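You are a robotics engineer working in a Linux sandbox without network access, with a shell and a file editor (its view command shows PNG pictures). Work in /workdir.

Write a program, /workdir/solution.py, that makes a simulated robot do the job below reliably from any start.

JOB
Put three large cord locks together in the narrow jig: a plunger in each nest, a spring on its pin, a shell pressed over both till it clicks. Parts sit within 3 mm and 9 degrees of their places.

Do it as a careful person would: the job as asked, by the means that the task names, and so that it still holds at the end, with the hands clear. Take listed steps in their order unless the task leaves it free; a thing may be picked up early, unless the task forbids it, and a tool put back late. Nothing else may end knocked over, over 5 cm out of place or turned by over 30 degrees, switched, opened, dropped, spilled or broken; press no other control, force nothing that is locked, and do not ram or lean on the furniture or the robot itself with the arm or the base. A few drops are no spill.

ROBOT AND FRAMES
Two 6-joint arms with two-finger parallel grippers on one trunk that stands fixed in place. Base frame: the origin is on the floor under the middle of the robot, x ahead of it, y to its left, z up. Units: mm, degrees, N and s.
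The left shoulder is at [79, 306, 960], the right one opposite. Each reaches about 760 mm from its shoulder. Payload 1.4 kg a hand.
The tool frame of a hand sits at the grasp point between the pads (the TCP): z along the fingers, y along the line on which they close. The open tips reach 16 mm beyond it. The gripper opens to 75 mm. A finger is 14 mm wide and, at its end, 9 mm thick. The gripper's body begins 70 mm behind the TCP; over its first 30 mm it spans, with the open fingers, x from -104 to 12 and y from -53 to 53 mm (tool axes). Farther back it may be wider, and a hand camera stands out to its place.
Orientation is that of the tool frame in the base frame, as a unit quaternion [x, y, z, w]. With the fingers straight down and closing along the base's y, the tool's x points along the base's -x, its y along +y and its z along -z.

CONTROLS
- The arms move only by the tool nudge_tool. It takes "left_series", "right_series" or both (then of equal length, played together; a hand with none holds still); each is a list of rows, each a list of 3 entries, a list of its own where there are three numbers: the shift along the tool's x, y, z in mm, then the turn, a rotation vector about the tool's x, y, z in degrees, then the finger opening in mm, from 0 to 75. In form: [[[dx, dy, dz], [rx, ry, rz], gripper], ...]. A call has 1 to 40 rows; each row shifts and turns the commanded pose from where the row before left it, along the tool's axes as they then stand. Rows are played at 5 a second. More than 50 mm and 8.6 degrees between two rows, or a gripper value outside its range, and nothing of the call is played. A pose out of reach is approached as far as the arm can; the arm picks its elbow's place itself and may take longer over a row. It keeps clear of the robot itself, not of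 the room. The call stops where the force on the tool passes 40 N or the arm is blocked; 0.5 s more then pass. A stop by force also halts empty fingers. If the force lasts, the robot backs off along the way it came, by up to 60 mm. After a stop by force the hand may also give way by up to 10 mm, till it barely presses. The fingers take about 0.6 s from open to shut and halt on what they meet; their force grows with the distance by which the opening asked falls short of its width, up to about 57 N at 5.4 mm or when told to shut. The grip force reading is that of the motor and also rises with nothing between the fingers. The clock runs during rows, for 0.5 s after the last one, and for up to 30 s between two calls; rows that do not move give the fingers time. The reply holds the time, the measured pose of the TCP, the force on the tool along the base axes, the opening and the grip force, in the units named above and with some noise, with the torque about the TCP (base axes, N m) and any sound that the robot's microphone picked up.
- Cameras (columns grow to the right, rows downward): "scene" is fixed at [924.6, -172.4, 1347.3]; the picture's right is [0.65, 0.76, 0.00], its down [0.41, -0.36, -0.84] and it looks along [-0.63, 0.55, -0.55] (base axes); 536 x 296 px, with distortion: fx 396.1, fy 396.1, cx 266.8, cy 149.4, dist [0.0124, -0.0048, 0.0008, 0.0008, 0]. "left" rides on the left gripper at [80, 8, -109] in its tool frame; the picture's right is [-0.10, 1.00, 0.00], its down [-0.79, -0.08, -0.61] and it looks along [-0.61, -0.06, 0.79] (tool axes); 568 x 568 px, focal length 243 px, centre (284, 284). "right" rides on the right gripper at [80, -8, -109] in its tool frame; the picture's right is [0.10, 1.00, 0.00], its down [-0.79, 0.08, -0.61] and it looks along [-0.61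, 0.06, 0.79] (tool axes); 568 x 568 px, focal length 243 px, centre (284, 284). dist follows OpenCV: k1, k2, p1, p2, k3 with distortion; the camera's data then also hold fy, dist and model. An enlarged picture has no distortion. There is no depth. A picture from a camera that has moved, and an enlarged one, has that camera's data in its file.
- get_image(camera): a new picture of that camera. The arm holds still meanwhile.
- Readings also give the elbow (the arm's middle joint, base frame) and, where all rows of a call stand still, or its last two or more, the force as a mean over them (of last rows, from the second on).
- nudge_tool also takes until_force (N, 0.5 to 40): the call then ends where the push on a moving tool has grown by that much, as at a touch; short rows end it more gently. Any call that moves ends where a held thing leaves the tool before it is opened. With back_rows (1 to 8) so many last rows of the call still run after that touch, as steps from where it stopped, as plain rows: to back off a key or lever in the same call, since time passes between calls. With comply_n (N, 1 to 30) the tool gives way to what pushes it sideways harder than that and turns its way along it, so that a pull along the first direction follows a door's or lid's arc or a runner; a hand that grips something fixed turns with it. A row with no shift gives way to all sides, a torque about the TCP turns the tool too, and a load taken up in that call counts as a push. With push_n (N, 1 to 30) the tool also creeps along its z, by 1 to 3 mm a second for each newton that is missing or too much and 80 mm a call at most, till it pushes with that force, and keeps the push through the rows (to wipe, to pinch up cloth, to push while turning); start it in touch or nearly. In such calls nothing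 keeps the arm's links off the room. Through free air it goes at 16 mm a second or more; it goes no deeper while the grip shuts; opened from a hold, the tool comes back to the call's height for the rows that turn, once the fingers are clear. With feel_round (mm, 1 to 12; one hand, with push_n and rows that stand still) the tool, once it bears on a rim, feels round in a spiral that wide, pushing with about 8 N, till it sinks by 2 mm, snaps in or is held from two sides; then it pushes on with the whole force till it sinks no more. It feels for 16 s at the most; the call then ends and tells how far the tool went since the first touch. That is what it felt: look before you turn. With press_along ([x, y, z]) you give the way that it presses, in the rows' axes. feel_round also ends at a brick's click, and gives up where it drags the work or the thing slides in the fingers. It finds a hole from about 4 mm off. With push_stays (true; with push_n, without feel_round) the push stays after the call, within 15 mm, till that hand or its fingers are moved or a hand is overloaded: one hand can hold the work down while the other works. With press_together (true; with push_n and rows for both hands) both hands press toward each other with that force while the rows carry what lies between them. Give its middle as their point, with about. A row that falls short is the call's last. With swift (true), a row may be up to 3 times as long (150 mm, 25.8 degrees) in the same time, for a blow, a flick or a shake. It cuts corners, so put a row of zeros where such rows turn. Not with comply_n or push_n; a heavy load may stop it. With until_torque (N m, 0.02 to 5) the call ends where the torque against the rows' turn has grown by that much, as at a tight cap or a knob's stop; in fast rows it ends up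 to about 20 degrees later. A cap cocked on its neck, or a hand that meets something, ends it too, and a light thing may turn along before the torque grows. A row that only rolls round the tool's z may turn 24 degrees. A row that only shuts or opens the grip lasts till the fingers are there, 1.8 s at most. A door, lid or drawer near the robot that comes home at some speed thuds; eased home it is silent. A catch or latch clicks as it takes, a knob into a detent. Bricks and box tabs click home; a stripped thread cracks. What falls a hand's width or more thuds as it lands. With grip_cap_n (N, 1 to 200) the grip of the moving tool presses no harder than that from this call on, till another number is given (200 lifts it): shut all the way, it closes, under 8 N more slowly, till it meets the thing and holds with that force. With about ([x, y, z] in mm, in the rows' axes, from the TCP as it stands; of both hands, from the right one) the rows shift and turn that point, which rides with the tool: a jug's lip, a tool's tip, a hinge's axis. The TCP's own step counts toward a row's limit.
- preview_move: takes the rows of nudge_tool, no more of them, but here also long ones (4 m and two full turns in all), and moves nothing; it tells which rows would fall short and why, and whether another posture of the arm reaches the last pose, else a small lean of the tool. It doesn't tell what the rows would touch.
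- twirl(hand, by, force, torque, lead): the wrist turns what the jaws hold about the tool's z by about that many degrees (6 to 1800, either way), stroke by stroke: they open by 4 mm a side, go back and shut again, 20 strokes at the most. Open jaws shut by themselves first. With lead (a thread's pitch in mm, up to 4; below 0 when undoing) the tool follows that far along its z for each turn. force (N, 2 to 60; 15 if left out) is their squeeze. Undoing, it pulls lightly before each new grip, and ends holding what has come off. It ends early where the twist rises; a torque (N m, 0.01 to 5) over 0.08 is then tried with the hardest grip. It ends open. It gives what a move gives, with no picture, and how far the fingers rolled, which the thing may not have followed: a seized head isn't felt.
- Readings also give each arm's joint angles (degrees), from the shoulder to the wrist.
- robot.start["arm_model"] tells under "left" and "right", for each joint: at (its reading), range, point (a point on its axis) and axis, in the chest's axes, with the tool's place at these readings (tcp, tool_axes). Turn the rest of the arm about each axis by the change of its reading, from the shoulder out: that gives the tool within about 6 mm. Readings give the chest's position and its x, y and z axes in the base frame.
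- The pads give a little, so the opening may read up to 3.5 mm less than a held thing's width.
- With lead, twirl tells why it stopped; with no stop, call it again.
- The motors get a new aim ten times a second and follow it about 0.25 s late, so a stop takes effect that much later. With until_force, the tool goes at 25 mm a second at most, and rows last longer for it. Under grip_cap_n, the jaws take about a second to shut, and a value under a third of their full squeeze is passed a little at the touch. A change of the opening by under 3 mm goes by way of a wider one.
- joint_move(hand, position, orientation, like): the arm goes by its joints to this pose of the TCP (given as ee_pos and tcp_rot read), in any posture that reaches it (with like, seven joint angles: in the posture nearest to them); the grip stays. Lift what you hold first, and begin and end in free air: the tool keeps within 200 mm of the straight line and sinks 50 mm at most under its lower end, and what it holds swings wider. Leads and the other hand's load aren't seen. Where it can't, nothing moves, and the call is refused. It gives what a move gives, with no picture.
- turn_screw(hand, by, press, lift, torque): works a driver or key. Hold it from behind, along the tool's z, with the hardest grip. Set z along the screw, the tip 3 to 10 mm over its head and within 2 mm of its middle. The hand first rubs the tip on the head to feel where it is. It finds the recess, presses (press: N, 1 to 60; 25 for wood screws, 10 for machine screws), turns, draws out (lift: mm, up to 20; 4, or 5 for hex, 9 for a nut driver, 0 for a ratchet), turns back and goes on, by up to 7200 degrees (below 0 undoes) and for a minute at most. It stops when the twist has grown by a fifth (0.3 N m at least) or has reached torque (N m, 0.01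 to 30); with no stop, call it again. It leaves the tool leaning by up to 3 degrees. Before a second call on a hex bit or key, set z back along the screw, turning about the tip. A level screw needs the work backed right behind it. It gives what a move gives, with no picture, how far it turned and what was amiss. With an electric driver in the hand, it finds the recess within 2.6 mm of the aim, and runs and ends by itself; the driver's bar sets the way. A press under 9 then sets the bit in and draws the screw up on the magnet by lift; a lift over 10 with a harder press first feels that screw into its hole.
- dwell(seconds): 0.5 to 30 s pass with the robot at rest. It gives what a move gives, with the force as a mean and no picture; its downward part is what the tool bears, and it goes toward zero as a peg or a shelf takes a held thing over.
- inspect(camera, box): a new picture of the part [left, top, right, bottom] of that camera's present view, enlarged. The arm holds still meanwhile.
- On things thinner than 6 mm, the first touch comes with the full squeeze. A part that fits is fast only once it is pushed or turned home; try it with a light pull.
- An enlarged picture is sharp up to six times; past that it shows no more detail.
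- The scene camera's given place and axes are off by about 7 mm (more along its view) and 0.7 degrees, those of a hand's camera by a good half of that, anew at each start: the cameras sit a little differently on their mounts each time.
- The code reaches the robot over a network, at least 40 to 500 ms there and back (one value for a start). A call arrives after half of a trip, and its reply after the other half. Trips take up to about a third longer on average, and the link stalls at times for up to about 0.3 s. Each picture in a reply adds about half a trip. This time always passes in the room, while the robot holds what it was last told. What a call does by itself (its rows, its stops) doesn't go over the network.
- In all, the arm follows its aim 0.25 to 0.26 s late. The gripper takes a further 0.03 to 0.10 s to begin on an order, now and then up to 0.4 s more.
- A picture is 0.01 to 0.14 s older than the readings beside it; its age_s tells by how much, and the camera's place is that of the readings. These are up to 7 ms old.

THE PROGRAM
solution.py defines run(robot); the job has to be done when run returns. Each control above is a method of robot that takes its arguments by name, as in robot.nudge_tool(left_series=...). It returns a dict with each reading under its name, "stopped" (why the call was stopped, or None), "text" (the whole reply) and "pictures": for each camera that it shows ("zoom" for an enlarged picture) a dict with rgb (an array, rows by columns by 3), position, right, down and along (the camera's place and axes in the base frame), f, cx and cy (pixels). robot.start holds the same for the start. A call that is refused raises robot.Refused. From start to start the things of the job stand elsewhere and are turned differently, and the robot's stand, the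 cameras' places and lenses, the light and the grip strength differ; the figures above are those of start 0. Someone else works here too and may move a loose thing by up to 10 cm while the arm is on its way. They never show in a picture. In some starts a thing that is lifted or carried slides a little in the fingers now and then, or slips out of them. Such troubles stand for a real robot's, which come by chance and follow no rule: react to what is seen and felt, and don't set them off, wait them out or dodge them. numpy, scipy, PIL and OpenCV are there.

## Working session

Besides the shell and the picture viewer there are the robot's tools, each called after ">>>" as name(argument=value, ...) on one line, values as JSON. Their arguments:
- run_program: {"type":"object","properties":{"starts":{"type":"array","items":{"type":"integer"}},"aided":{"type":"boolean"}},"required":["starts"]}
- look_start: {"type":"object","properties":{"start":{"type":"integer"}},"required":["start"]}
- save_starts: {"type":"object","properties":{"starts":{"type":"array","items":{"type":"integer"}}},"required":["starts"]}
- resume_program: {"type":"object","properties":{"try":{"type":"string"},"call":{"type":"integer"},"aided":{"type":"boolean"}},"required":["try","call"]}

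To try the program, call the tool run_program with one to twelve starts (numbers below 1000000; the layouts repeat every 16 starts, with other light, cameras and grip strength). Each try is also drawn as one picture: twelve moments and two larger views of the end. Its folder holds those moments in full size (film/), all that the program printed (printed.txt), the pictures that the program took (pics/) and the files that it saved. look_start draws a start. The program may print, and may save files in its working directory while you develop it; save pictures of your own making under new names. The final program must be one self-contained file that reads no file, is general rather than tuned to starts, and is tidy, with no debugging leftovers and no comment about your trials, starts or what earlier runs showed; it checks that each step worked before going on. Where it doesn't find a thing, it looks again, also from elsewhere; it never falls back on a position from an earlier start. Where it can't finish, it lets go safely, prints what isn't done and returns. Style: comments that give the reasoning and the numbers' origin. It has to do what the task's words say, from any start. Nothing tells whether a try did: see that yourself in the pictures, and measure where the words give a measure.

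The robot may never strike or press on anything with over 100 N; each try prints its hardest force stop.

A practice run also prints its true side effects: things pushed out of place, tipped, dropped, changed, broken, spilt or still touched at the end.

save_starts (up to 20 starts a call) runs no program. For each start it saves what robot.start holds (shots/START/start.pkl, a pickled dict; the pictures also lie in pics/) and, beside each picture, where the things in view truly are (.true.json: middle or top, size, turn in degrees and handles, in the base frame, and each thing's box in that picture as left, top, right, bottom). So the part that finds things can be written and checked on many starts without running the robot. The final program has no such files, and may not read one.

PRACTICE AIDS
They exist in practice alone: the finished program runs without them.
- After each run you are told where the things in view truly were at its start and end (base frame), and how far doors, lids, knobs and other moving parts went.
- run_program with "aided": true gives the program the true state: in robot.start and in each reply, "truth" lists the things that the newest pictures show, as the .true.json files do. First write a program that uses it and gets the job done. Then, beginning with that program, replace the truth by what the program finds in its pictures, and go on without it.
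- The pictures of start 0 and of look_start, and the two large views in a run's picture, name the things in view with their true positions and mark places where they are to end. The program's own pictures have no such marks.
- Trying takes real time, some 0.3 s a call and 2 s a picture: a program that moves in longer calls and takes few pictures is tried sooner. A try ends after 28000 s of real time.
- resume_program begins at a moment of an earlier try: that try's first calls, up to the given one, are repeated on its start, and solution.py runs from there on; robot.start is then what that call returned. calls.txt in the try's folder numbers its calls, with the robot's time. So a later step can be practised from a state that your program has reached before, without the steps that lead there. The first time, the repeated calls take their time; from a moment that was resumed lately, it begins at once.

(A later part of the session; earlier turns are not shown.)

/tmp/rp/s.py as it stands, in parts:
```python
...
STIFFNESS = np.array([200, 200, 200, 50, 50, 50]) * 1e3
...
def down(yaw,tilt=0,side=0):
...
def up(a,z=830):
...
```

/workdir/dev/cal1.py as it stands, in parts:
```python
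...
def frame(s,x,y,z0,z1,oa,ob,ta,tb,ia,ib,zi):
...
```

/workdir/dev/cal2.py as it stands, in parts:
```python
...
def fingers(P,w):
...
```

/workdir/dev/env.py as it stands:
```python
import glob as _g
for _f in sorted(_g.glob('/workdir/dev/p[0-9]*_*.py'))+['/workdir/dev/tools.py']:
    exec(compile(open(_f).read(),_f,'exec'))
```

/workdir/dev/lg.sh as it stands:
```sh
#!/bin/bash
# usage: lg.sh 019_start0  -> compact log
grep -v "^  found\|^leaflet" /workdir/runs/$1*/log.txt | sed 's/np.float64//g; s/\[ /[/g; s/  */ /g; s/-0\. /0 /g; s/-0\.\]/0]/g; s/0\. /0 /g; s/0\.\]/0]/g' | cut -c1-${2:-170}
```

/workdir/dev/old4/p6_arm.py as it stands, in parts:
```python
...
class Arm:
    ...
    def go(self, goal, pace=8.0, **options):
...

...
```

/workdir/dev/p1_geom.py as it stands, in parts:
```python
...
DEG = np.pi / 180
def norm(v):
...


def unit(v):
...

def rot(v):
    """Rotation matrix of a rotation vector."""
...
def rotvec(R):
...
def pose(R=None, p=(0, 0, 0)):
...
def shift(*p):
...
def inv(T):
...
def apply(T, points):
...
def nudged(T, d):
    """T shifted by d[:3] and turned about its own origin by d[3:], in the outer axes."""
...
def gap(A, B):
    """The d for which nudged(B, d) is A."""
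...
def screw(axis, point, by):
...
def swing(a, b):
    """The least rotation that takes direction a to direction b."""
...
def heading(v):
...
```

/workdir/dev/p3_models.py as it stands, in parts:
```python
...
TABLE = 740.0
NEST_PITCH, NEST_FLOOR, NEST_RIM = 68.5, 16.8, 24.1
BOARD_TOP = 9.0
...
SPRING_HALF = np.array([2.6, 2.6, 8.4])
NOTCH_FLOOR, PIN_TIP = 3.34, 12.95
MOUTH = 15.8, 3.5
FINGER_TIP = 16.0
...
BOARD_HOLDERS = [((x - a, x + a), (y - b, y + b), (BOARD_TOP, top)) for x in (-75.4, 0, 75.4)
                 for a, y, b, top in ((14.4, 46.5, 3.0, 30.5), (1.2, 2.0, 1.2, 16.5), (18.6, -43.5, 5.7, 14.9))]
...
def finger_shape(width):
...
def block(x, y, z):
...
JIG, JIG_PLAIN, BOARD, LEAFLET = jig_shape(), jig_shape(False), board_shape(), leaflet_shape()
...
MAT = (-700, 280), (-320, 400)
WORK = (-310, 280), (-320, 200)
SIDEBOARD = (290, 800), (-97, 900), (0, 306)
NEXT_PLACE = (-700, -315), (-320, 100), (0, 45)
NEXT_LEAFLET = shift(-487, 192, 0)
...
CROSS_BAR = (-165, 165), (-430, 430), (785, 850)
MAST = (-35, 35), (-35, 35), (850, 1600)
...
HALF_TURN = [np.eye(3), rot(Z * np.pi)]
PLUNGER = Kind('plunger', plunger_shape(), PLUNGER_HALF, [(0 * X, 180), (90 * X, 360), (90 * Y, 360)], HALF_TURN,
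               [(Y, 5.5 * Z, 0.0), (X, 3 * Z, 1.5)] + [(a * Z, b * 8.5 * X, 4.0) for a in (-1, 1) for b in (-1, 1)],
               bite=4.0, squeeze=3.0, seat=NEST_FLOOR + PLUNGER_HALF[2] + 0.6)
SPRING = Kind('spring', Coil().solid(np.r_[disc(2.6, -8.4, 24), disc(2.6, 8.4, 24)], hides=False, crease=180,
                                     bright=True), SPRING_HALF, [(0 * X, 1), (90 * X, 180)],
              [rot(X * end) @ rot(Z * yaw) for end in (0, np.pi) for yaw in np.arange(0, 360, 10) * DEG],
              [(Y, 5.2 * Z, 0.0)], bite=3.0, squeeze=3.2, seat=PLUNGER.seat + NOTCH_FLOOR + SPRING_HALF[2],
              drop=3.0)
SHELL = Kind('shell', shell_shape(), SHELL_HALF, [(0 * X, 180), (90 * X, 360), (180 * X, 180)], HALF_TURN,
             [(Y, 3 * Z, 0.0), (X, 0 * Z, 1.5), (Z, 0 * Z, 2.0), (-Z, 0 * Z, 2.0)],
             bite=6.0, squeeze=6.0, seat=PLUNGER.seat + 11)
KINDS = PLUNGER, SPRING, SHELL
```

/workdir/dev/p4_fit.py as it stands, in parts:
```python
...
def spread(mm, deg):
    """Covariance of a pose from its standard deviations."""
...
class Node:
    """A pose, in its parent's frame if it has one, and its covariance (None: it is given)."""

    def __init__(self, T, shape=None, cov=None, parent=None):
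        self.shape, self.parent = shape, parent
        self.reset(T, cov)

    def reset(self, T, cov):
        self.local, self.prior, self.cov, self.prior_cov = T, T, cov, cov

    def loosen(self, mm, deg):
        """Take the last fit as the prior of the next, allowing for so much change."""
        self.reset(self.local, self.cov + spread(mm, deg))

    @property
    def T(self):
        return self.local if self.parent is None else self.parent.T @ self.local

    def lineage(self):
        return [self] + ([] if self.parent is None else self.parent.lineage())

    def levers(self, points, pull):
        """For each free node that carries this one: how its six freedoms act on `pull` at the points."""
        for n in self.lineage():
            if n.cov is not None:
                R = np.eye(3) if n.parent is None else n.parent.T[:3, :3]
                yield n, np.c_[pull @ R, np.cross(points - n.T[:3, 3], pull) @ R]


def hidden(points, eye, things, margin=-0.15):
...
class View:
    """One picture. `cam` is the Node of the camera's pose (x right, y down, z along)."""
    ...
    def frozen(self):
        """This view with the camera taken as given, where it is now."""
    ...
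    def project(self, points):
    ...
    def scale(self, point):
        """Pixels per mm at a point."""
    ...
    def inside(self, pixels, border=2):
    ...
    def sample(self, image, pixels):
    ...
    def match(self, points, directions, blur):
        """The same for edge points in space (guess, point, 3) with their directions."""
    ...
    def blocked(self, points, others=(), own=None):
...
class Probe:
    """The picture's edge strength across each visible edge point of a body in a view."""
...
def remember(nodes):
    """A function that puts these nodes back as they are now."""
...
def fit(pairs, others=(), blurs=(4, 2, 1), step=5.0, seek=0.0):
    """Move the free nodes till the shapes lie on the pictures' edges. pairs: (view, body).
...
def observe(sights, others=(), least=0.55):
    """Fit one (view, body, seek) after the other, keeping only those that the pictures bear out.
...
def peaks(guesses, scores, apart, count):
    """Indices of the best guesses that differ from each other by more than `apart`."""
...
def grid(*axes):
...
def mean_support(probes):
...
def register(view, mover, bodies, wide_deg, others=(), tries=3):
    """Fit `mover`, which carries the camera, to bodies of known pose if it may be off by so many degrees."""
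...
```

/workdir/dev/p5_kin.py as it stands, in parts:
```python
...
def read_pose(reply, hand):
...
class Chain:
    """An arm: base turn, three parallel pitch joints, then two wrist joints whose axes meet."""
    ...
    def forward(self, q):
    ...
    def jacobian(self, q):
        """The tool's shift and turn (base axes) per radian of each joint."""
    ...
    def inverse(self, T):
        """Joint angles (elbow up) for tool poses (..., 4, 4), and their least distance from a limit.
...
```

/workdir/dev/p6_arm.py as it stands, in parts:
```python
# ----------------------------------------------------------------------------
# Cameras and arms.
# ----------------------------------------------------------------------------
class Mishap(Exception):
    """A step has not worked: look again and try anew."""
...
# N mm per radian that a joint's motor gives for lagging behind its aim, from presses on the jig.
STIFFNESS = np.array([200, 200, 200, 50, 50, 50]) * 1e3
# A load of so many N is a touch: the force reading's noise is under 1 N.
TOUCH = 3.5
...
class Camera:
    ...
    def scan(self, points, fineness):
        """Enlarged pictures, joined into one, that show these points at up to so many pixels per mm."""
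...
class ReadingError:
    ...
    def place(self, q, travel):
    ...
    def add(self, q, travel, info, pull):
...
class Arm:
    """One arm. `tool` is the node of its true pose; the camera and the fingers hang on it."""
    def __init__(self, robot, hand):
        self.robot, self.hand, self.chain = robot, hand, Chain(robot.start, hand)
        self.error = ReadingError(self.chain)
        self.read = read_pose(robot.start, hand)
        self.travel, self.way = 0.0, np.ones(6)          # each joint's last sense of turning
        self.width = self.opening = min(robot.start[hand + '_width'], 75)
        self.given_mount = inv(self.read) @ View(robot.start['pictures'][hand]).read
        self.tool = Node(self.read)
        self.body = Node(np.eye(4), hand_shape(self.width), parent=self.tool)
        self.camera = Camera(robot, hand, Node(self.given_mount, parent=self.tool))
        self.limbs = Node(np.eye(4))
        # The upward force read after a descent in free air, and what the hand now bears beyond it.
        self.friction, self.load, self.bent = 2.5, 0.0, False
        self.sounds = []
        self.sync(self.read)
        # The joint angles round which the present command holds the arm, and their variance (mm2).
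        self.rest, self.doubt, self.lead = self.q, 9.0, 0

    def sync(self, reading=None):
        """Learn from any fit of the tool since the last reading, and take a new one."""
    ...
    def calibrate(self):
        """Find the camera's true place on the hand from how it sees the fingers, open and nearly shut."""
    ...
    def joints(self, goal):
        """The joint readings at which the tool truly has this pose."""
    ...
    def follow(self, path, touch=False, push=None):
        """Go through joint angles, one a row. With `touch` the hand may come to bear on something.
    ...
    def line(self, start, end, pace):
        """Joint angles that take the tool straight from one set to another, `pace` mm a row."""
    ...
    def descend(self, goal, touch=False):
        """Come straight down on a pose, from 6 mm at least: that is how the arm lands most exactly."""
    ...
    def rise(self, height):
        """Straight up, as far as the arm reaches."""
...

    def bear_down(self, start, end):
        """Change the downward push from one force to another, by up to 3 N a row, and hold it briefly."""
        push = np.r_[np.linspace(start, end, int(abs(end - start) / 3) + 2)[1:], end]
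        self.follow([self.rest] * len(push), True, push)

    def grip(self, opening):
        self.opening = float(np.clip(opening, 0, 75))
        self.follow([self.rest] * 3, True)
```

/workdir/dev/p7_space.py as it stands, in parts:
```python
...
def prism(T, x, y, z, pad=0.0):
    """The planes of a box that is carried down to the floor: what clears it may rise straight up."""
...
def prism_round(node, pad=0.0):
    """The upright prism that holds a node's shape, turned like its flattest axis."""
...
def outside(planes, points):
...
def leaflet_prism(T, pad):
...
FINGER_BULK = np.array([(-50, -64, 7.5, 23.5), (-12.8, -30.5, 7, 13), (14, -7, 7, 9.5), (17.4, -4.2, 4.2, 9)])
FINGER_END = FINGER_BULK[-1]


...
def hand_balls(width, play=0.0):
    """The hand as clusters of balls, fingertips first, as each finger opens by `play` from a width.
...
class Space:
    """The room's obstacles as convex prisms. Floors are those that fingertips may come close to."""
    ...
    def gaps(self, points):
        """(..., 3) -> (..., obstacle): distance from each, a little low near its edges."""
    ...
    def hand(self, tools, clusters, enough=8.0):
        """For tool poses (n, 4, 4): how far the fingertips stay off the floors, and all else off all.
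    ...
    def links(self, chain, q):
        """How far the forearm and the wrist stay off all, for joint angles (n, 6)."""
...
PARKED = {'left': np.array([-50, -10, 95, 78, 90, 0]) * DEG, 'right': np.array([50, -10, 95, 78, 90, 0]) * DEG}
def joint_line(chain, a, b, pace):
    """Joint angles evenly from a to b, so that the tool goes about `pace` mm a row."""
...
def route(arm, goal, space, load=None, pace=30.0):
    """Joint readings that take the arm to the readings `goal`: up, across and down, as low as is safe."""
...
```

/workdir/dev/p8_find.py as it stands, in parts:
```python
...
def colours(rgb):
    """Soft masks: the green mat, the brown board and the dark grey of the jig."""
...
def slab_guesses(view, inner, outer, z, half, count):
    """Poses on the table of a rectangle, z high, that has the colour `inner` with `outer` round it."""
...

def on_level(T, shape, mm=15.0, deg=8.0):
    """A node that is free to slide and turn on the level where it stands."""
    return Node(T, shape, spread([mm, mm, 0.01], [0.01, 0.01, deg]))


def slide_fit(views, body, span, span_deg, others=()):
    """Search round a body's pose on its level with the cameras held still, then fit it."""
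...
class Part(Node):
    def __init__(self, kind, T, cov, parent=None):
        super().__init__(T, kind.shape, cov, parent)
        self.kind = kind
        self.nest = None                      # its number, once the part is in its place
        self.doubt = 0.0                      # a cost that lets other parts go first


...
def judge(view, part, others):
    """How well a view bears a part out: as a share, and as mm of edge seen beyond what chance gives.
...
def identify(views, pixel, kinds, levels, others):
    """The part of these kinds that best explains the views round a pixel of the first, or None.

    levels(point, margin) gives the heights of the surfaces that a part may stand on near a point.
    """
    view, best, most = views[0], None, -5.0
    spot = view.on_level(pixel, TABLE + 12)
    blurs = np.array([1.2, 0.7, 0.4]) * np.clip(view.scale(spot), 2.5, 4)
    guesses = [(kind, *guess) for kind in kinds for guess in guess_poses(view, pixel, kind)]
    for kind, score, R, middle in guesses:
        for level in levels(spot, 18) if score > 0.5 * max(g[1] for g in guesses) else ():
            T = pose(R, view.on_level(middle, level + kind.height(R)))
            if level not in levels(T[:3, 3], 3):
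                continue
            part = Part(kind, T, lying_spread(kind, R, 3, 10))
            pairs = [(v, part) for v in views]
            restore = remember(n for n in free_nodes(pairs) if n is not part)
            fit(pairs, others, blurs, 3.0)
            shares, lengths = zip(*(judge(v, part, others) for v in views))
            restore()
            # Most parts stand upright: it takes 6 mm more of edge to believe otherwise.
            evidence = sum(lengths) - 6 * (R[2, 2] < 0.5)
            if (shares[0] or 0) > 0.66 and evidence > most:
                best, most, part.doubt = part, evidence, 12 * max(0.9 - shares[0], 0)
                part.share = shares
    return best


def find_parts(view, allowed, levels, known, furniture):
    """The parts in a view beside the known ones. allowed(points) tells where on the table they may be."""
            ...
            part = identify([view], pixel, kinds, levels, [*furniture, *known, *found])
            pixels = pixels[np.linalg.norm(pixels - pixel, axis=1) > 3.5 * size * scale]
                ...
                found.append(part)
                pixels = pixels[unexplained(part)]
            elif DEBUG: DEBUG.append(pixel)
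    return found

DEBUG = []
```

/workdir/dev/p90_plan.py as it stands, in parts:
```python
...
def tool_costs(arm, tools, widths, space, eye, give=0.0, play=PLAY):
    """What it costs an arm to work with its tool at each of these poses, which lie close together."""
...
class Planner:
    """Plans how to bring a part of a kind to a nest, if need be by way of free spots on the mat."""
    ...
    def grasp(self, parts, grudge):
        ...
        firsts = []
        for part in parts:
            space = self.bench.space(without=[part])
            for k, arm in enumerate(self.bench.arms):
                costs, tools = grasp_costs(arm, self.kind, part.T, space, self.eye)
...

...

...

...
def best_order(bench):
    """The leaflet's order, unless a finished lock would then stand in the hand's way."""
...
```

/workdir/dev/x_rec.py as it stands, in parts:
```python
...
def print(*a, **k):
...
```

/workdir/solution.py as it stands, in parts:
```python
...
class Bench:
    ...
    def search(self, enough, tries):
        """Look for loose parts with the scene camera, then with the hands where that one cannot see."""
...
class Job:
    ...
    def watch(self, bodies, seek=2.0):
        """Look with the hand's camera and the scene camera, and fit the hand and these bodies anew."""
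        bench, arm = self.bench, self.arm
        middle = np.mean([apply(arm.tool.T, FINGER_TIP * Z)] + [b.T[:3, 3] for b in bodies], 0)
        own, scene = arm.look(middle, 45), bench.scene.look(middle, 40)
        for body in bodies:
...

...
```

```bash
cd /workdir/dev; for r in 019_start0 020_start0 020_start13; do echo $r; ./lg.sh $r 200 | grep press; done; ./lg.sh 021_start 200 | grep -v watch | head -40; ls ../runs | tail -12
```

```text
019_start0
 press 0 [0 0.4 25.4 0.2 0.2 0 ] [1.7, 0.5, 2.4] time: 205.9 []
 press 1 [0.2 0.5 23.6 0.1 0.3 0.1] [-0.6, 0.5, 2.5] time: 209.5 []
 press 2 [-0.1 0.3 21.1 0.1 0.4 -0.1] [-0.8, -0.3, 2.7] time: 213.5 []
 press 3 [-0.6 0.1 18.6 0.1 0.2 -0.1] [0.0, 0.7, 3.0] time: 217.4 []
 press 4 [0.2 0.4 16.3 0.2 0.3 -0.5] [0.2, -1.1, 1.7] time: 221.4 []
 press 5 [-0.2 0.2 13.8 0.2 0.3 -0.6] [0.2, 0.5, 3.5] time: 225.5 []
 press 6 [0.4 0.4 11.1 0.3 0.3 -0.8] [-0.3, -0.2, 3.4] time: 229.6 []
 press 7 [-0.9 0.1 10.4 0.3 0.7 -0.6] [-1.8, -0.9, 6.5] time: 232.8 []
 press 8 [-0.6 0 9.4 0.6 0.8 -0.4] [-6.4, -3.8, 12.7] time: 236.2 []
 press 9 [-0.6 -0.2 9.2 0.6 0.7 0 ] [-4.0, -1.1, 17.1] time: 239.5 []
 press 10 [-0.8 -0.4 9.1 1. 0.7 0.1] [-9.3, -3.3, 27.2] time: 243.0 []
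 press 11 [-0.7 -0.4 9.1 1.1 0.6 0.2] [-7.9, -2.7, 29.7] time: 246.0 []
 press 12 [-0.9 -0.5 9.1 1.3 0.3 0.3] [-12.4, -3.5, 32.5] time: 249.4 []
 press 13 [-0.9 -0.6 9. 1.4 0.3 0.4] [-11.8, -3.9, 38.0] time: 252.9 []
020_start0
 press 3 163 [-1.1 0.1 10.6 -0.5 0.4 0 ] [-4.1, -1.4, 4.9] [-3.53, -1.97, 5.86] []
 press 6 172 [-0.7 0.2 9.4 -0.5 0.5 0 ] [-3.0, -0.2, 10.1] [-3.01, -1.29, 10.0] ['heard: snap']
 press 10 181 [-1. -0.1 9.1 -0.5 0.4 0 ] [-7.4, -2.6, 20.3] [-6.75, -2.48, 20.2] []
 press 16 190 [-1.6 0.1 9. -0.1 -0.3 0.1] [-8.4, -2.5, 29.4] [-8.64, -1.6, 29.58] []
020_start13
 press 3 152 [-0.1 0.1 9.5 0 -0.4 0.1] [-2.7, 0.0, 6.4] [-2.94, -0.45, 6.41] ['heard: snap']
 press 6 161 [0.3 0.3 9.2 0.2 -0.1 0.1] [-10.5, -3.5, 21.7] [-9.57, -2.03, 21.37] []
 press 10 170 [0.8 0.1 8.8 -0.4 0 0.1] [-16.0, -1.3, 31.1] [-15.28, -0.5, 30.56] []
 press 16 179 [-0.4 0.4 10 -0.5 0.7 0.1] [-1.2, 1.1, 5.1] None ['stops so far: 1, the hardest at 46 N', 'stopped in row 8 (left hand): the force on the tool passed its limit at 46 N (the readings are 
 fix left 0.95 [-13.5 6.6 1.6] [-2.2 0.4 1.5]
 fix left 0.89 [-0.2 0.5 -1.2] [0.3 0.1 0.4]
thick 13.5 free 26 lowest 14.1 gap to wall 9.16 F [0.5, -0.2, 2.9]
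thick 13.5 pushed 29 lowest 14.59 gap to wall 6.19 F [-6.6, -4.7, 2.6]
thick 6 free 33 lowest 6.31 gap to wall 5.59 F [-2.3, -0.4, 2.0]
thick 6 pushed 36 lowest 5.66 gap to wall 5.51 F [-5.7, -4.0, 2.6]
 fix left 0.94 [1. 1.7 0.6] [0.8 -0.6 0.1]
front 13.5 free 43 lowest 14.67 gap to wall 13.55 F [-0.8, -0.8, 2.1]
front 13.5 pushed 46 lowest 12.98 gap to wall 0.42 F [-8.2, -1.9, 1.4]
front 6 free 50 lowest 5.13 gap to wall 16.76 F [0.0, 0.2, 2.3]
front 6 pushed 53 lowest 4.46 gap to wall 1.14 F [-5.3, -3.9, 4.1]
 fix left 0.94 [-0.3 2.9 -0.2] [0.2 0.1 0.1]
front tilt 13.5 free 60 lowest 14.2 gap to wall 14.33 F [-1.4, -0.8, 2.2]
front tilt 13.5 pushed 63 lowest 12.98 gap to wall 0.81 F [-6.6, -3.8, -0.1]
front tilt 6 free 67 lowest 5.18 gap to wall 11.07 F [1.1, 0.6, 0.7]
front tilt 6 pushed 70 lowest 5.6 gap to wall 1.7 F [-5.3, -3.9, 1.5]
 fix left 0.9 [2.1 0.2 -0.4] [0.8 -0.2 0 ]
back 13.5 free 77 lowest 12.99 gap to wall 12.37 F [-0.4, -0.2, 2.6]
back 13.5 pushed 80 lowest 12.5 gap to wall 1.65 F [-7.6, -3.4, 1.6]
back 6 free 84 lowest 6.42 gap to wall 10.11 F [0.1, -0.9, 2.3]
back 6 pushed 87 lowest 5.22 gap to wall -2.06 F [-7.3, -1.4, 2.3]
 fix left 0.92 [0.2 0.2 -0.2] [0.6 0.2 0 ]
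table 0 free 94 lowest 6.18 gap to wall 14.44 F [-0.1, -0.6, 2.1]
table 0 pushed 97 lowest 1.95 gap to wall 13.43 F [-6.9, -1.5, 7.4]
 fix left 0.91 [0.2 0.9 0.2] [0.5 0.3 0.2]
table -25 free 104 lowest 5.66 gap to wall 14.58 F [-0.5, -1.2, 3.3]
table -25 pushed 107 lowest 1.35 gap to wall 13.8 F [-1.2, -0.7, 12.1]
 fix left 0.9 [0.7 0.3 -0.4] [-0.2 -0.1 0 ]
table -45 free 114 lowest 4.2 gap to wall 13.37 F [-0.4, 0.1, 2.9]
table -45 pushed 117 lowest 0.6 gap to wall 12.57 F [-13.1, -1.2, 20.3]
015_start1
016_start0
016_start1
017_start16
017_start3
018_start19
018_start3
019_start0
019_start1
020_start0
020_start13
021_start13
```

```bash
cd /workdir/dev; cat > t60.py <<'E'
from env import *
def load(run):
    f=open(glob.glob(f'/workdir/runs/{run}*/rec.pkl')[0],'rb'); st=pickle.load(f); L=[]
    try:
        while 1: L.append(pickle.load(f))
    except EOFError: pass
    return st,L
if __name__=='__main__':
  for run,lo,hi in(('019_start0',150,260),('020_start0',150,200),('020_start13',140,180),('021_start13',90,120)):
    st,L=load(run); ch=Chain(st,'left'); print(run)
    ref=None; cmd=None
    for n,(nm,k,r) in enumerate(L,1):
        if nm!='nudge_tool' or 'left_series' not in k: continue
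        if cmd is None: cmd=read_pose(st,'left')
        for s,t,g in k['left_series']: cmd=cmd@pose(rot(np.array(t)*DEG),s)
        T=read_pose(r,'left'); q=ch.inverse(T)[0]; d=ch.inverse(cmd)[0]-q; F=np.array(r['left_ft_force'])
        if F[2]<4: ref=d
        elif lo<=n<=hi:
            J=ch.jacobian(q); print(n,F,'dq',(d-ref)/DEG,'dz',(J[:3]@(d-ref)).round(1),'lever',J[2].round(),'compl',round((J[2]**2/STIFFNESS).sum(),2))
E
python t60.py
```

```text
019_start0
151 [-1.8 -0.9  6.5] dq [ 0.09  0.11  0.1   0.04  0.29 -0.01] dz [-1.2 -0.4 -1.3] lever [   0. -349. -243.  -65.  -21.    1.] compl 1.0
154 [-6.4 -3.8 12.7] dq [ 0.07  0.26  0.25 -0.37  0.21 -0.  ] dz [-1.  -0.4 -2.3] lever [   0. -349. -242.  -64.  -21.    1.] compl 0.99
157 [-4.  -1.1 17.1] dq [ 0.05  0.6   0.33 -0.83  0.29 -0.03] dz [-0.9  0.1 -4.2] lever [   0. -349. -241.  -64.  -21.    1.] compl 0.99
160 [-9.3 -3.3 27.2] dq [ 0.18  0.79  0.49 -1.3   0.73 -0.22] dz [-0.9  0.7 -5.7] lever [   0. -349. -240.  -63.  -23.    1.] compl 0.99
163 [-7.9 -2.7 29.7] dq [ 0.17  0.89  0.6  -1.78  0.71 -0.2 ] dz [-0.3  1.1 -6.3] lever [   0. -348. -238.  -62.  -23.    1.] compl 0.98
166 [-12.4  -3.5  32.5] dq [ 0.12  1.06  0.55 -2.05  0.68 -0.34] dz [ 0.4  1.9 -6.7] lever [   0. -347. -236.  -62.  -23.    1.] compl 0.97
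169 [-11.8  -3.9  38. ] dq [ 0.26  1.31  0.72 -2.47  0.96 -0.38] dz [ 0.2  1.7 -8.6] lever [   0. -347. -236.  -62.  -24.    2.] compl 0.97
172 [-6.6 -2.7 10.3] dq [ 0.13 -0.05  0.46  0.3   0.26  0.02] dz [-3.7 -2.3 -2.1] lever [   0. -349. -241.  -63.  -24.    2.] compl 0.99
020_start0
161 [-4.1 -1.4  4.9] dq [-0.03 -0.01  0.43 -0.32  0.05  0.06] dz [-1.7 -0.6 -1.4] lever [   0. -349. -245.  -68.  -20.    0.] compl 1.01
170 [-3.  -0.2 10.1] dq [ 0.11  0.28  0.11 -0.35 -0.08  0.01] dz [ 0.2 -1.  -1.7] lever [   0. -349. -244.  -68.  -20.    0.] compl 1.0
179 [-7.4 -2.6 20.3] dq [-0.04  0.74  0.4  -1.15  0.    0.08] dz [-0.5 -0.1 -4.8] lever [   0. -349. -243.  -67.  -20.    0.] compl 1.0
188 [-8.4 -2.5 29.4] dq [ 0.09  1.22  0.2  -1.46  0.37 -0.11] dz [ 0.4  0.9 -6.7] lever [   0. -347. -240.  -67.  -21.    1.] compl 0.99
020_start13
150 [-2.7  0.   6.4] dq [-0.05  0.04  0.08  0.04 -0.15  0.11] dz [-0.8 -0.6 -0.7] lever [   0. -329. -257. -120.  -19.   -2.] compl 1.17
159 [-10.5  -3.5  21.7] dq [-0.09  0.31  0.07 -0.17  0.06 -0.02] dz [-1.   0.4 -1.8] lever [   0. -329. -255. -120.  -19.   -2.] compl 1.16
168 [-16.   -1.3  31.1] dq [ 0.16  0.85 -0.04 -0.6   0.53 -0.05] dz [-0.2  0.6 -3.6] lever [   0. -328. -252. -119.  -20.   -2.] compl 1.15
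177 [-1.2  1.1  5.1] dq [ 0.3   3.03  0.12 -2.61  0.74 -0.03] dz [ -0.2   0.2 -12.7] lever [   0. -329. -256. -120.  -21.   -2.] compl 1.17
021_start13
95 [-6.9 -1.5  7.4] dq [ 0.07  0.21  0.28 -0.62  0.1   0.07] dz [ 0.2 -0.2 -2.9] lever [   0. -418. -191.   41.   13.   -1.] compl 1.09
105 [-1.2 -0.7 12.1] dq [ 0.05  0.51 -0.11 -0.53  0.12  0.03] dz [ 1.2  0.1 -2.6] lever [   0. -411. -246.  -64.    1.   -2.] compl 1.23
115 [-13.1  -1.2  20.3] dq [ 0.01  0.59 -0.14 -0.52  0.43 -0.17] dz [ 0.6  1.4 -2.3] lever [   0. -405. -256. -140.   -9.   -2.] compl 1.54
```

```bash
cd /workdir/dev; cat > t61.py <<'E'
from t60 import *
for run,lo,hi in(('019_start0',150,260),('020_start0',150,200),('020_start13',140,170),('021_start13',20,120)):
    st,L=load(run); ch=Chain(st,'left'); print(run)
    ref=None; cmd=None
    for n,(nm,k,r) in enumerate(L,1):
        if nm!='nudge_tool' or 'left_series' not in k: continue
        if cmd is None: cmd=read_pose(st,'left')
        for s,t,g in k['left_series']: cmd=cmd@pose(rot(np.array(t)*DEG),s)
        T=read_pose(r,'left'); q=ch.inverse(T)[0]; d=ch.inverse(cmd)[0]-q; F=np.array(r['left_ft_force']); M=np.array(r['left_ft_torque'])*1e3
        J=ch.jacobian(q); tau=-J.T@np.r_[F,M]/1e3
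        if norm(F-[0,0,2.5])<4.5: ref=d; t0=tau
        elif lo<=n<=hi:
            print(n,F,'dq',((d-ref)/DEG).round(2),'dtau',(tau-t0).round(2),'K',((tau-t0)/(d-ref)).round())
E
python t61.py
```

```text
019_start0
154 [-6.4 -3.8 12.7] dq [-0.02  0.15  0.15 -0.4  -0.07  0.01] dtau [-0.2   1.32 -0.66 -0.78  0.16 -0.09] K [  484.   502.  -254.   111.  -123. -1050.]
157 [-4.  -1.1 17.1] dq [-0.04  0.49  0.22 -0.87  0.   -0.03] dtau [0.26 3.28 1.65 0.14 0.03 0.02] K [-358.  386.  421.   -9.  707.  -52.]
160 [-9.3 -3.3 27.2] dq [ 0.09  0.68  0.38 -1.33  0.44 -0.21] dtau [ 0.43  5.83  1.72 -0.54  0.19 -0.11] K [277. 494. 258.  23.  24.  29.]
163 [-7.9 -2.7 29.7] dq [ 0.07  0.78  0.5  -1.81  0.42 -0.19] dtau [ 0.34  6.87  2.81 -0.12  0.28 -0.05] K [269. 506. 322.   4.  39.  15.]
166 [-12.4  -3.5  32.5] dq [ 0.03  0.95  0.44 -2.08  0.39 -0.33] dtau [ 0.78  7.1   1.68 -0.9   0.12 -0.05] K [1749.  430.  218.   25.   17.    8.]
169 [-11.8  -3.9  38. ] dq [ 0.16  1.2   0.61 -2.51  0.67 -0.37] dtau [ 0.6   9.11  3.13 -0.46  0.41 -0.14] K [212. 435. 293.  11.  34.  21.]
172 [-6.6 -2.7 10.3] dq [ 0.04 -0.16  0.35  0.26 -0.02  0.03] dtau [ 0.21  0.62 -1.02 -0.79 -0.03 -0.05] K [ 320. -221. -164. -172.   67.  -93.]
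174 [ 0.4 -0.5 -4.1] dq [-0.14 -0.91 -0.34  0.73  0.02 -0.04] dtau [ 0.07 -1.48 -0.8  -0.03 -0.12  0.06] K [ -29.   93.  135.   -2. -289.  -81.]
020_start0
155 [-0.3 -0.1 -3.5] dq [-0.05 -0.26 -0.06  0.71  0.02 -0.07] dtau [-0.09 -1.73 -1.93 -0.74 -0.04 -0.03] K [  99.  387. 1727.  -60. -131.   21.]
161 [-4.1 -1.4  4.9] dq [-0.03 -0.01  0.43 -0.32  0.05  0.06] dtau [ 0.45  0.61 -0.06 -0.22 -0.15  0.03] K [ -754. -2354.    -8.    40.  -166.    28.]
164 [ 1.1  1.2 -4.4] dq [ 0.06 -0.62  0.28  0.61 -0.01 -0.05] dtau [ 0.5  -1.5   0.18  0.66 -0.36  0.16] K [ 443.  139.   37.   62. 1699. -172.]
170 [-3.  -0.2 10.1] dq [ 0.11  0.28  0.11 -0.35 -0.08  0.01] dtau [ 0.53  1.85  0.4  -0.29 -0.09 -0.06] K [ 275.  386.  206.   48.   64. -537.]
173 [ 1.3  0.7 -3.5] dq [ 0.14 -0.56 -0.3   1.26 -0.    0.13] dtau [ 0.08 -2.   -1.03 -0.06 -0.15  0.07] K [  32.  204.  198.   -3. 3577.   32.]
179 [-7.4 -2.6 20.3] dq [-0.04  0.74  0.4  -1.15  0.    0.08] dtau [ 0.34  4.65  0.93 -0.69  0.12 -0.05] K [-514.  362.  133.   34. 3578.  -39.]
182 [ 0.5 -1.3 -4.4] dq [ 0.07 -0.37 -0.36  1.24  0.02  0.03] dtau [-0.46 -2.48 -1.81 -0.42  0.1  -0.04] K [-372.  383.  291.  -20.  375.  -60.]
188 [-8.4 -2.5 29.4] dq [ 0.09  1.22  0.2  -1.46  0.37 -0.11] dtau [ 0.3   8.13  3.34  0.02  0.36 -0.05] K [188. 383. 940.  -1.  56.  27.]
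191 [-0.9 -0.8 -3.3] dq [ 0.09 -0.18 -0.79  1.69  0.22 -0.14] dtau [-0.33 -1.75 -1.29 -0.29  0.07  0.01] K [-202.  568.   94.  -10.   18.   -4.]
198 [ 0.2 -0.2 -4.6] dq [-0.01 -0.44 -0.7   1.81  0.06  0.  ] dtau [-0.16 -2.42 -1.63 -0.23 -0.07  0.01] K [1580.  316.  134.   -7.  -66.  184.]
020_start13
144 [ 0.8  0.5 -4.8] dq [-0.03 -0.3  -0.13  0.9  -0.07 -0.03] dtau [ 0.13 -1.8  -0.73 -0.19 -0.21  0.07] K [-239.  342.  320.  -12.  181. -132.]
150 [-2.7  0.   6.4] dq [-0.05  0.04  0.08  0.04 -0.15  0.11] dtau [ 0.52  0.92  0.33  0.1  -0.2  -0.01] K [-632. 1213.  224.  126.   77.   -4.]
153 [ 1.5  0.1 -3.8] dq [ 0.05 -0.44  0.04  0.84 -0.12  0.08] dtau [ 0.11 -1.61 -0.51 -0.12 -0.22 -0.01] K [ 120.  208. -648.   -8.  103.   -8.]
159 [-10.5  -3.5  21.7] dq [-0.09  0.31  0.07 -0.17  0.06 -0.02] dtau [ 0.07  3.99 -0.17 -0.33  0.34 -0.14] K [ -43.  731. -134.  108.  339.  412.]
162 [ 0.8 -0.5 -4.5] dq [ 0.14 -0.45 -0.13  1.24  0.08 -0.06] dtau [-0.21 -2.25 -1.6  -0.61 -0.03 -0.02] K [-84. 284. 681. -28. -21.  23.]
168 [-16.   -1.3  31.1] dq [ 0.16  0.85 -0.04 -0.6   0.53 -0.05] dtau [ 1.2   6.53  0.93  0.11  0.07 -0.02] K [  430.   442. -1238.   -10.     7.    16.]
021_start13
22 [-6.1 -1.1  1.6] dq [ 0.01  0.06 -0.39  0.2  -0.94 -0.99] dtau [ 0.28 -0.59 -1.69 -1.2  -0.19 -0.12] K [1631. -529.  251. -351.   11.    7.]
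27 [-6.6 -4.7  2.6] dq [-0.36  0.11 -0.2   0.5   1.79 -0.78] dtau [-1.38 -1.48 -2.86 -1.78  0.58 -0.26] K [ 219. -740.  827. -205.   18.   19.]
30 [ 5.8  1.6 -1.8] dq [ 0.08 -0.6   0.15 -0.26  0.83  1.18] dtau [ 0.32 -0.96  0.95  1.24 -0.    0.14] K [ 242.   92.  361. -278.   -0.    7.]
34 [-5.7 -4.   2.6] dq [-0.41  0.06 -0.4   1.03  0.71 -1.67] dtau [-1.14 -0.4  -1.24 -0.83  0.35 -0.29] K [ 161. -373.  177.  -46.   28.   10.]
37 [ 2.2  1.4 -2.2] dq [ 0.06 -0.41 -0.56  0.67  0.23  0.15] dtau [ 0.46 -0.87  0.8   1.04 -0.13  0.07] K [433. 122. -81.  89. -34.  28.]
38 [ 0.4  0.3 -3. ] dq [ 0.02 -0.6  -0.22  0.88 -0.12 -0.01] dtau [ 0.14 -1.46 -0.04  0.7  -0.02 -0.  ] K [411. 139.  10.  45.   9.  30.]
39 [-7. -1.  2.] dq [-0.14 -0.14 -0.19  0.95 -0.15 -1.25] dtau [ 0.14 -0.56 -1.41 -1.    0.03 -0.39] K [-59. 229. 422. -61. -13.  18.]
44 [-8.2 -1.9  1.4] dq [-0.13 -0.22  0.08  0.33  0.81 -0.14] dtau [ 0.18 -1.63 -2.76 -1.7   0.16 -0.38] K [  -80.   428. -2091.  -290.    11.   153.]
47 [ 5.1  0.9 -1.5] dq [ 0.16 -0.77  0.24 -0.18  0.74  0.84] dtau [ 0.29 -0.43  1.31  1.38  0.03  0.33] K [ 105.   32.  317. -439.    3.   23.]
51 [-5.3 -3.9  4.1] dq [-0.21 -0.02 -0.1   0.42  0.99 -1.05] dtau [-1.23 -0.25 -1.56 -1.24  0.38 -0.37] K [ 339.  642.  901. -169.   22.   20.]
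54 [ 6.5  0.6 -2.8] dq [ 0.11 -0.39 -0.33  0.13  0.18  0.1 ] dtau [-0.23 -0.91  1.23  1.51  0.23  0.28] K [-125.  134. -213.  671.   74.  167.]
55 [ 0.3  1.1 -3.5] dq [ 0.02 -0.54 -0.2   0.65 -0.01  0.04] dtau [ 0.36 -2.33 -1.13  0.14  0.12  0.03] K [1347.  245.  331.   12. -946.   51.]
56 [-6.4 -1.3  1.3] dq [ 0.13 -0.07  0.18  0.09 -0.95 -0.62] dtau [-0.11 -1.41 -2.35 -1.54  0.1  -0.33] K [  -49.  1119.  -748. -1020.    -6.    31.]
61 [-6.6 -3.8 -0.1] dq [-0.2   0.15 -0.57  0.9   1.4  -0.2 ] dtau [-0.87 -2.05 -2.52 -1.37  0.36 -0.21] K [ 253. -786.  255.  -87.   15.   59.]
64 [ 7.6  2.5 -1.5] dq [-0.05 -0.55 -0.34  0.41  0.3   0.93] dtau [ 0.75  0.19  2.52  2.3  -0.25  0.5 ] K [-787.  -20. -427.  318.  -48.   31.]
68 [-5.3 -3.9  1.5] dq [-0.33 -0.28  0.49 -0.03  0.82 -1.15] dtau [-1.32 -1.01 -2.33 -1.7   0.47 -0.41] K [ 226.  207. -270. 3080.   33.   21.]
71 [ 2.5  0.6 -2.6] dq [-0.19 -0.71  0.26 -0.17 -0.5  -0.27] dtau [-0.11 -1.12 -0.21  0.37  0.04  0.09] K [  33.   91.  -47. -125.   -5.  -18.]
72 [ 0.6  0.2 -2.9] dq [-0.09 -0.79  0.13  0.61 -0.47 -0.33] dtau [-0.12 -1.57 -0.94 -0.02  0.04 -0.02] K [  74.  114. -412.   -2.   -5.    3.]
73 [ 6.4  0.7 -1.9] dq [-0.04 -0.81  0.4   0.23  0.28  0.13] dtau [-0.31 -0.32  1.18  1.26  0.15 -0.3 ] K [ 479.   22.  167.  313.   30. -135.]
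78 [-7.6 -3.4  1.6] dq [-0.18 -0.26  0.26 -0.49  1.19 -1.18] dtau [-0.72 -1.76 -2.89 -1.77  0.31  0.17] K [ 231.  387. -645.  207.   15.   -8.]
81 [ 7.3  0.9 -2.5] dq [ 0.05 -0.41 -0.35  0.75  1.13 -0.07] dtau [-0.03 -0.58  1.8   2.    0.12 -0.36] K [ -33.   80. -299.  152.    6.  281.]
85 [-7.3 -1.4  2.3] dq [-0.1  -0.35  0.23 -0.18  0.4  -1.14] dtau [ 0.42 -1.35 -2.62 -1.71 -0.07  0.23] K [-247.  218. -656.  529.  -11.  -12.]
88 [ 6.6  1.3 -1.6] dq [ 0.03 -0.84  0.15  0.85  0.92  0.27] dtau [ 0.48 -0.25  1.7   1.72 -0.08 -0.24] K [877.  17. 653. 116.  -5. -52.]
89 [ 1.7  0.7 -4.1] dq [ 0.07 -0.34 -0.91  1.44  0.9   0.21] dtau [ 0.52 -2.29 -0.74  0.54 -0.11 -0.03] K [401. 390.  47.  21.  -7.  -7.]
90 [-6.3 -0.7  1.5] dq [ 0.01 -0.12  0.02 -0.3   0.05 -1.22] dtau [ 0.59 -1.47 -2.24 -1.58 -0.19 -0.14] K [ 2396.   719. -5890.   303.  -203.     7.]
95 [-6.9 -1.5  7.4] dq [ 0.07  0.21  0.28 -0.62  0.1   0.07] dtau [ 0.08  0.88 -1.25 -1.8   0.02 -0.06] K [  68.  239. -255.  166.   10.  -53.]
98 [ 0.6 -1.5 -3.2] dq [ 0.04 -0.52 -0.5   1.07 -0.03  0.04] dtau [-0.46 -1.94 -0.66  0.52  0.26 -0.02] K [-664.  214.   76.   28. -511.  -33.]
99 [ 1.9 -0.4 -3.5] dq [ 0.08 -0.7  -0.3   0.9   0.02 -0.03] dtau [-0.1  -1.85 -0.32  0.85  0.12  0.05] K [-70. 152.  60.  54. 351. -99.]
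105 [-1.2 -0.7 12.1] dq [ 0.05  0.51 -0.11 -0.53  0.12  0.03] dtau [ 0.25  3.42  1.83  0.34  0.01 -0.01] K [ 275.  387. -970.  -37.    3.  -18.]
108 [-0.2 -1.  -3.2] dq [ 0.12 -0.52 -0.25  1.23  0.31  0.05] dtau [ 0.12 -2.5  -1.38 -0.22 -0.03 -0.05] K [ 55. 273. 321. -10.  -6. -58.]
109 [ 1.1 -0.9 -3.8] dq [ 0.18 -0.68  0.08  0.71  0.36 -0.04] dtau [ 0.04 -2.51 -1.06  0.06 -0.   -0.01] K [  13.  210. -766.    5.   -1.   19.]
115 [-13.1  -1.2  20.3] dq [ 0.01  0.59 -0.14 -0.52  0.43 -0.17] dtau [ 0.23  4.36 -1.01 -0.19  0.12 -0.01] K [2142.  425.  420.   21.   16.    2.]
118 [ 0.4  0.2 -2.9] dq [ 0.06 -0.57  0.17  0.88  0.49 -0.15] dtau [-0.03 -2.   -0.98 -0.45 -0.01  0.01] K [ -31.  201. -340.  -29.   -2.   -5.]
119 [ 0.  -1.2 -3.6] dq [-0.06 -0.28 -0.05  0.86 -0.13 -0.13] dtau [-0.58 -2.42 -1.56 -0.71  0.17 -0.04] K [ 533.  500. 1738.  -47.  -73.   16.]
```

```bash
cd /workdir/dev; python - <<'E'
import re
def sub(f,a,b):
    s=open(f).read(); assert s.count(a)==1,(f,a,s.count(a)); open(f,'w').write(s.replace(a,b))
sub('p6_arm.py',"np.array([200, 200, 200, 50, 50, 50]) * 1e3","np.array([250, 420, 280, 22, 20, 20]) * 1e3")
sub('p7_space.py',"FINGER_END = FINGER_BULK[-1]\n","")
sub('p3_models.py',"drop=3.0)","drop=4.5)")
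sub('p3_models.py',"seat=PLUNGER.seat + 11)","seat=PLUNGER.seat + 9.6)")
sub('p8_find.py',"            elif DEBUG: DEBUG.append(pixel)\n","")
sub('p8_find.py',"\nDEBUG = []\n",'''

def seek_in_plane(views, kind, T, frame, span, span_deg, others):
    """Find a part that may have slid and turned from T in the x-z plane of a frame, as between the pads.

    Returns the share of it that the views bear out, and its pose.
    """
    views, axes = [v.frozen() for v in views], np.kron(np.eye(2), frame[:3, :3])
    cov = axes @ spread([2, 0.5, 2], [2, 6, 2]) @ axes.T
    steps = np.linspace(-span, span, 2 * int(span) + 1)
    moves, turns = grid(steps, [0.0], steps) @ frame[:3, :3].T, np.arange(-span_deg, span_deg + 1, 6.0)
    scores = np.zeros((len(turns), len(moves)))
    for row, turn in zip(scores, turns):
        trial = Part(kind, screw(frame[:3, 1], T[:3, 3], turn * DEG) @ T, cov)
        for probe in (kind.shape.probe(v, trial, others, 2, 6.0) for v in views):
            if probe.n >= 10:
                row += probe.view.match(probe.points + moves[:, None], probe.directions,
                                        max(round(0.5 * probe.view.scale(T[:3, 3])), 1))
    guesses = np.c_[np.repeat(turns, len(moves)), np.tile(moves, (len(turns), 1))]
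    best, most = (0.0, T), -np.inf
    for turn, *move in guesses[peaks(guesses, scores.ravel(), np.array([10, 2.5, 2.5, 2.5]), 5)]:
        trial = Part(kind, shift(move) @ screw(frame[:3, 1], T[:3, 3], turn * DEG) @ T, cov)
        fit([(v, trial) for v in views], others, (4, 2, 1), 4.0)
        shares, lengths = zip(*(judge(v, trial, others) for v in views))
        if sum(lengths) > most:
            best, most = (next((s for s in shares if s is not None), 0.0), trial.T), sum(lengths)
    return best


def spring_shows(view, plunger, others):
    """Whether a spring stands on a plunger's pin; None if the view cannot tell.

    An empty notch looks much like wires, so only the spring's top counts, which stands clear of the pin.
    """
    side = unit(np.cross(plunger.T[:3, 2], plunger.T[:3, 3] - view.cam.T[:3, 3]))
    axis = apply(plunger.T, np.linspace(PIN_TIP + 2.5, NOTCH_FLOOR + 2 * SPRING_HALF[2] - 0.5, 9)[:, None] * Z)
    if view.blocked(axis, others).mean() > 0.3:
        return None
    points = axis + np.array([-1.5, 0, 1.5, -7, -6, 6, 7])[:, None, None] * side
    wires = view.sample(view.wires(plunger.T).tone[..., 0], view.project(points)).mean(1) / 100
    return wires[:3].mean() - wires[3:].mean() > 0.3
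''')
sub('p8_find.py',"                part.share = shares\n","")
sub('p8_find.py',"""        self.nest = None                      # its number, once the part is in its place
""","""        self.nest = None                      # its number, once the part is in one
        self.home = False                     # it sits there as it should
        self.clicked = False
""")
s=open('p8_find.py').read()
a=s.index('def on_level('); b=s.index('# ----------------------------------------------------------------------------\n# Finding the parts.')
s=s[:a]+'''def slide_fit(view, body, span, span_deg, others=()):
    """Search round a body's pose on its level with the camera held still, then fit it. Returns its support."""
    view, start, cov = view.frozen(), body.T, spread([20, 20, 0.01], [0.01, 0.01, 10])
    # Over more than about 35 mm the body's looks change too much for one search.
    count, results = int(span / 36) + 1, [(0.0, start)]
    for x, y in grid(*[(2 * np.arange(count) + 1 - count) * span / count] * 2):
        body.reset(shift(x, y, 0) @ start, cov)
        probe, first, reach = Probe(view, body, others, 2, 3.0), body.T, 1.15 * span / count
        if probe.n < max(0.25 * probe.whole, 20):
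            continue
        centre = first[:3, 3]
        step = max(1.5 / view.scale(centre), reach / 12)
        moves = grid(*[np.arange(-reach, reach + 0.1, step)] * 2, np.linspace(-span_deg, span_deg, 13) * DEG)
        R = Rotation.from_rotvec(moves[:, 2:] * Z).as_matrix().transpose(0, 2, 1)
        pick = np.linspace(0, probe.n - 1, 120).astype(int)
        scores = view.match((probe.points[pick] - centre) @ R + centre + (moves * [1, 1, 0])[:, None],
                            probe.directions[pick] @ R, max(1, round(0.7 * step * view.scale(centre))))
        for k in peaks(moves * [1, 1, 100], scores, 2.5 * step, 3):
            body.reset(nudged(first, np.r_[moves[k, :2], 0, 0, 0, moves[k, 2]]), cov)
            results.append((mean_support(fit([(view, body)], others, (2.5, 1.5, 1), 4.0)), body.T))
    support, T = max(results, key=lambda r: r[0])
    body.reset(T, cov)
    return support


'''+s[b:]
open('p8_find.py','w').write(s)
sub('p90_plan.py',"space = self.bench.space(without=[part])\n            for k, arm","space = self.bench.space(without=[part], nest=part.nest)\n            for k, arm")
E
cat > p91_bench.py <<'E'


# ----------------------------------------------------------------------------
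# The robot's picture of its work place. All poses are reckoned from the jig's.
# ----------------------------------------------------------------------------
NESTS = range(3)


def miss(goal, actual, point=(0, 0, 0)):
    """How far a point (mm) and the turn (degrees) are off, in the goal's axes."""
    D = inv(goal) @ actual
    return np.r_[apply(D, point) - point, rotvec(D[:3, :3]) / DEG]


class Bench:
    def __init__(self, robot):
        self.arms = [Arm(robot, hand) for hand in ('left', 'right')]
        self.scene = Camera(robot, 'scene', Node(View(robot.start['pictures']['scene']).read))
        self.furniture = [Node(np.eye(4), block(*b)) for b in (CROSS_BAR, MAST)]
        self.blockers = self.furniture + [n for arm in self.arms for n in (arm.body, arm.limbs)]
        for camera in (self.scene, *(arm.camera for arm in self.arms)):
            camera.blockers = camera.whole.blockers = self.blockers
        self.jig = self.board = self.leaflet = None
        self.parts = []
        self.ghosts = []                      # parts that a closer look did not bear out
        self.unsure = set()                   # nests whose content is in doubt
        self.stale = True                     # something loose may lie elsewhere by now

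    def survey(self):
        """Set up the cameras and find the jig, the board and the leaflet."""
        for arm in self.arms:
            arm.calibrate()
            self.turn_aside(arm)
        if not any(self.find_jig(view, span) for view, span in self.overviews()):
            raise Mishap('the jig was not found')
        self.anchor()
        # The leaflet stands somewhere behind the jig, facing it.
        self.leaflet = Node(self.jig.T @ shift(0, 190, 0), LEAFLET)
        found = [Node(self.jig.T, block(*SIDEBOARD)), Node(self.jig.T @ NEXT_LEAFLET, LEAFLET), self.leaflet]
        self.furniture += found
        self.blockers += found
        slide_fit(self.scene.look(), self.leaflet, 90, 24, self.things)
        self.leaflet.reset(self.leaflet.T, None)

    @staticmethod
    def turn_aside(arm, share=1.0):
        """Swing the drawn-in arm outward, or a share of that way: this is safe before the room is known."""
        arm.follow(joint_line(arm.chain, arm.q, PARKED[arm.hand] * [share, 1, 1, 1, 1, 1], 35))

    def overviews(self):
        """Wide pictures, one after the other, each with how many mm a place in it may be off."""
        yield self.scene.look(), 30
        for arm in self.arms:
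            self.turn_aside(arm, -0.2)
            view = arm.look()
            self.turn_aside(arm)
            yield view, 90

    def find_jig(self, overview, span):
        """The brown board stands out best. The jig is about 138 mm behind it."""
        green, brown, _ = colours(overview.rgb)
        for guess in slab_guesses(overview, brown, green, TABLE + BOARD_TOP, (110, 64), 3):
            view, found = self.scene.look(guess[:3, 3] + TABLE * Z, 140 + span), []
            for turn in HALF_TURN:
                board = Node(shift(0, 0, TABLE) @ guess @ pose(turn), BOARD)
                support = slide_fit(view, board, span, 8)
                jig = Node(board.T @ shift(0, 138, 0), JIG_PLAIN)
                found.append((support + slide_fit(view, jig, 1.5 * span, 10, [board]), board, jig))
            support, board, jig = max(found, key=lambda f: f[0])
            if support > 1.3:
                self.board, self.jig = board, jig
                return True
        return False

    def anchor(self):
        """Settle the scene camera, the jig and the board together; from then on they are given."""
        cam, jig, board = self.scene.node, self.jig, self.board
        cam.reset(cam.local, spread(8, 0.8))
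        jig.shape = JIG
        views = [self.scene.look(T[:3, 3], 70) for T in (jig.T, board.T)]
        pairs = [(v, b) for v in views for b in (board, jig)]
        fit(pairs, blurs=(4, 3, 2, 1))
        jig.reset(jig.local, None)
        fit(pairs, blurs=(2, 1))
        for node in (cam, board):
            node.reset(node.local, None)

    def track(self):
        """Follow the board and the leaflet: they stand loose, so they may be moved or pushed."""
        whole, close = self.scene.look(), self.scene.look(self.board.T[:3, 3], 130)
        for view, thing, span, usual in ((whole, self.leaflet, 125, 0.55), (whole, self.board, 125, 0.55),
                                         (close, self.board, 6, 1.0)):
            probe, T = Probe(view, thing, self.things, 4, 4.0), thing.T
            if probe.n > 0.3 * probe.whole and probe.support() < usual:
                if slide_fit(view, thing, span, span / 4, self.things) > max(probe.support() + 0.1, 0.7):
                    self.stale |= norm(gap(thing.T, T)[:3]) > 6
                    T = thing.T
                thing.reset(T, None)

    # --- What is where ------------------------------------------------------
    @property
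    def things(self):
        return [self.jig, self.board, *self.parts]

    def loose(self, kind):
        return [p for p in self.parts if p.kind is kind and p.nest is None]

    def seated(self, kind, nest):
        return next((p for p in self.parts if p.kind is kind and p.nest == nest), None)

    def seat(self, kind, nest):
        """Where a part belongs: the spring and the shell go by the plunger, which has a little play."""
        plunger = None if kind is PLUNGER else self.seated(PLUNGER, nest)
        if plunger:
            return plunger.T @ shift(0, 0, kind.seat - PLUNGER.seat)
        return self.jig.T @ shift((nest - 1) * NEST_PITCH, 0, kind.seat)

    def nests_near(self, point, margin):
        x, y, _ = apply(inv(self.jig.T), point)
        return {n for n in NESTS if max(abs(x - (n - 1) * NEST_PITCH) - MOUTH[0], abs(y) - MOUTH[1]) < margin}

    def levels(self, point, margin):
        """The heights of the surfaces that lie within a margin of being under a point."""
        found, covered = [], False
        for thing, half, top in ((self.board, (110, 64), BOARD_TOP), (self.jig, (105, 26), NEST_FLOOR)):
            beyond = (np.abs(apply(inv(thing.T), point)[:2]) - half).max()
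            found += [TABLE + top] * bool(beyond < margin)
            covered |= beyond < -margin
        return found + [TABLE] * (not covered)

    def allowed(self, points):
        """Where on the table a part of this job may lie."""
        return ((outside(prism(self.jig.T, *WORK, (0, 99)), points) < 0)
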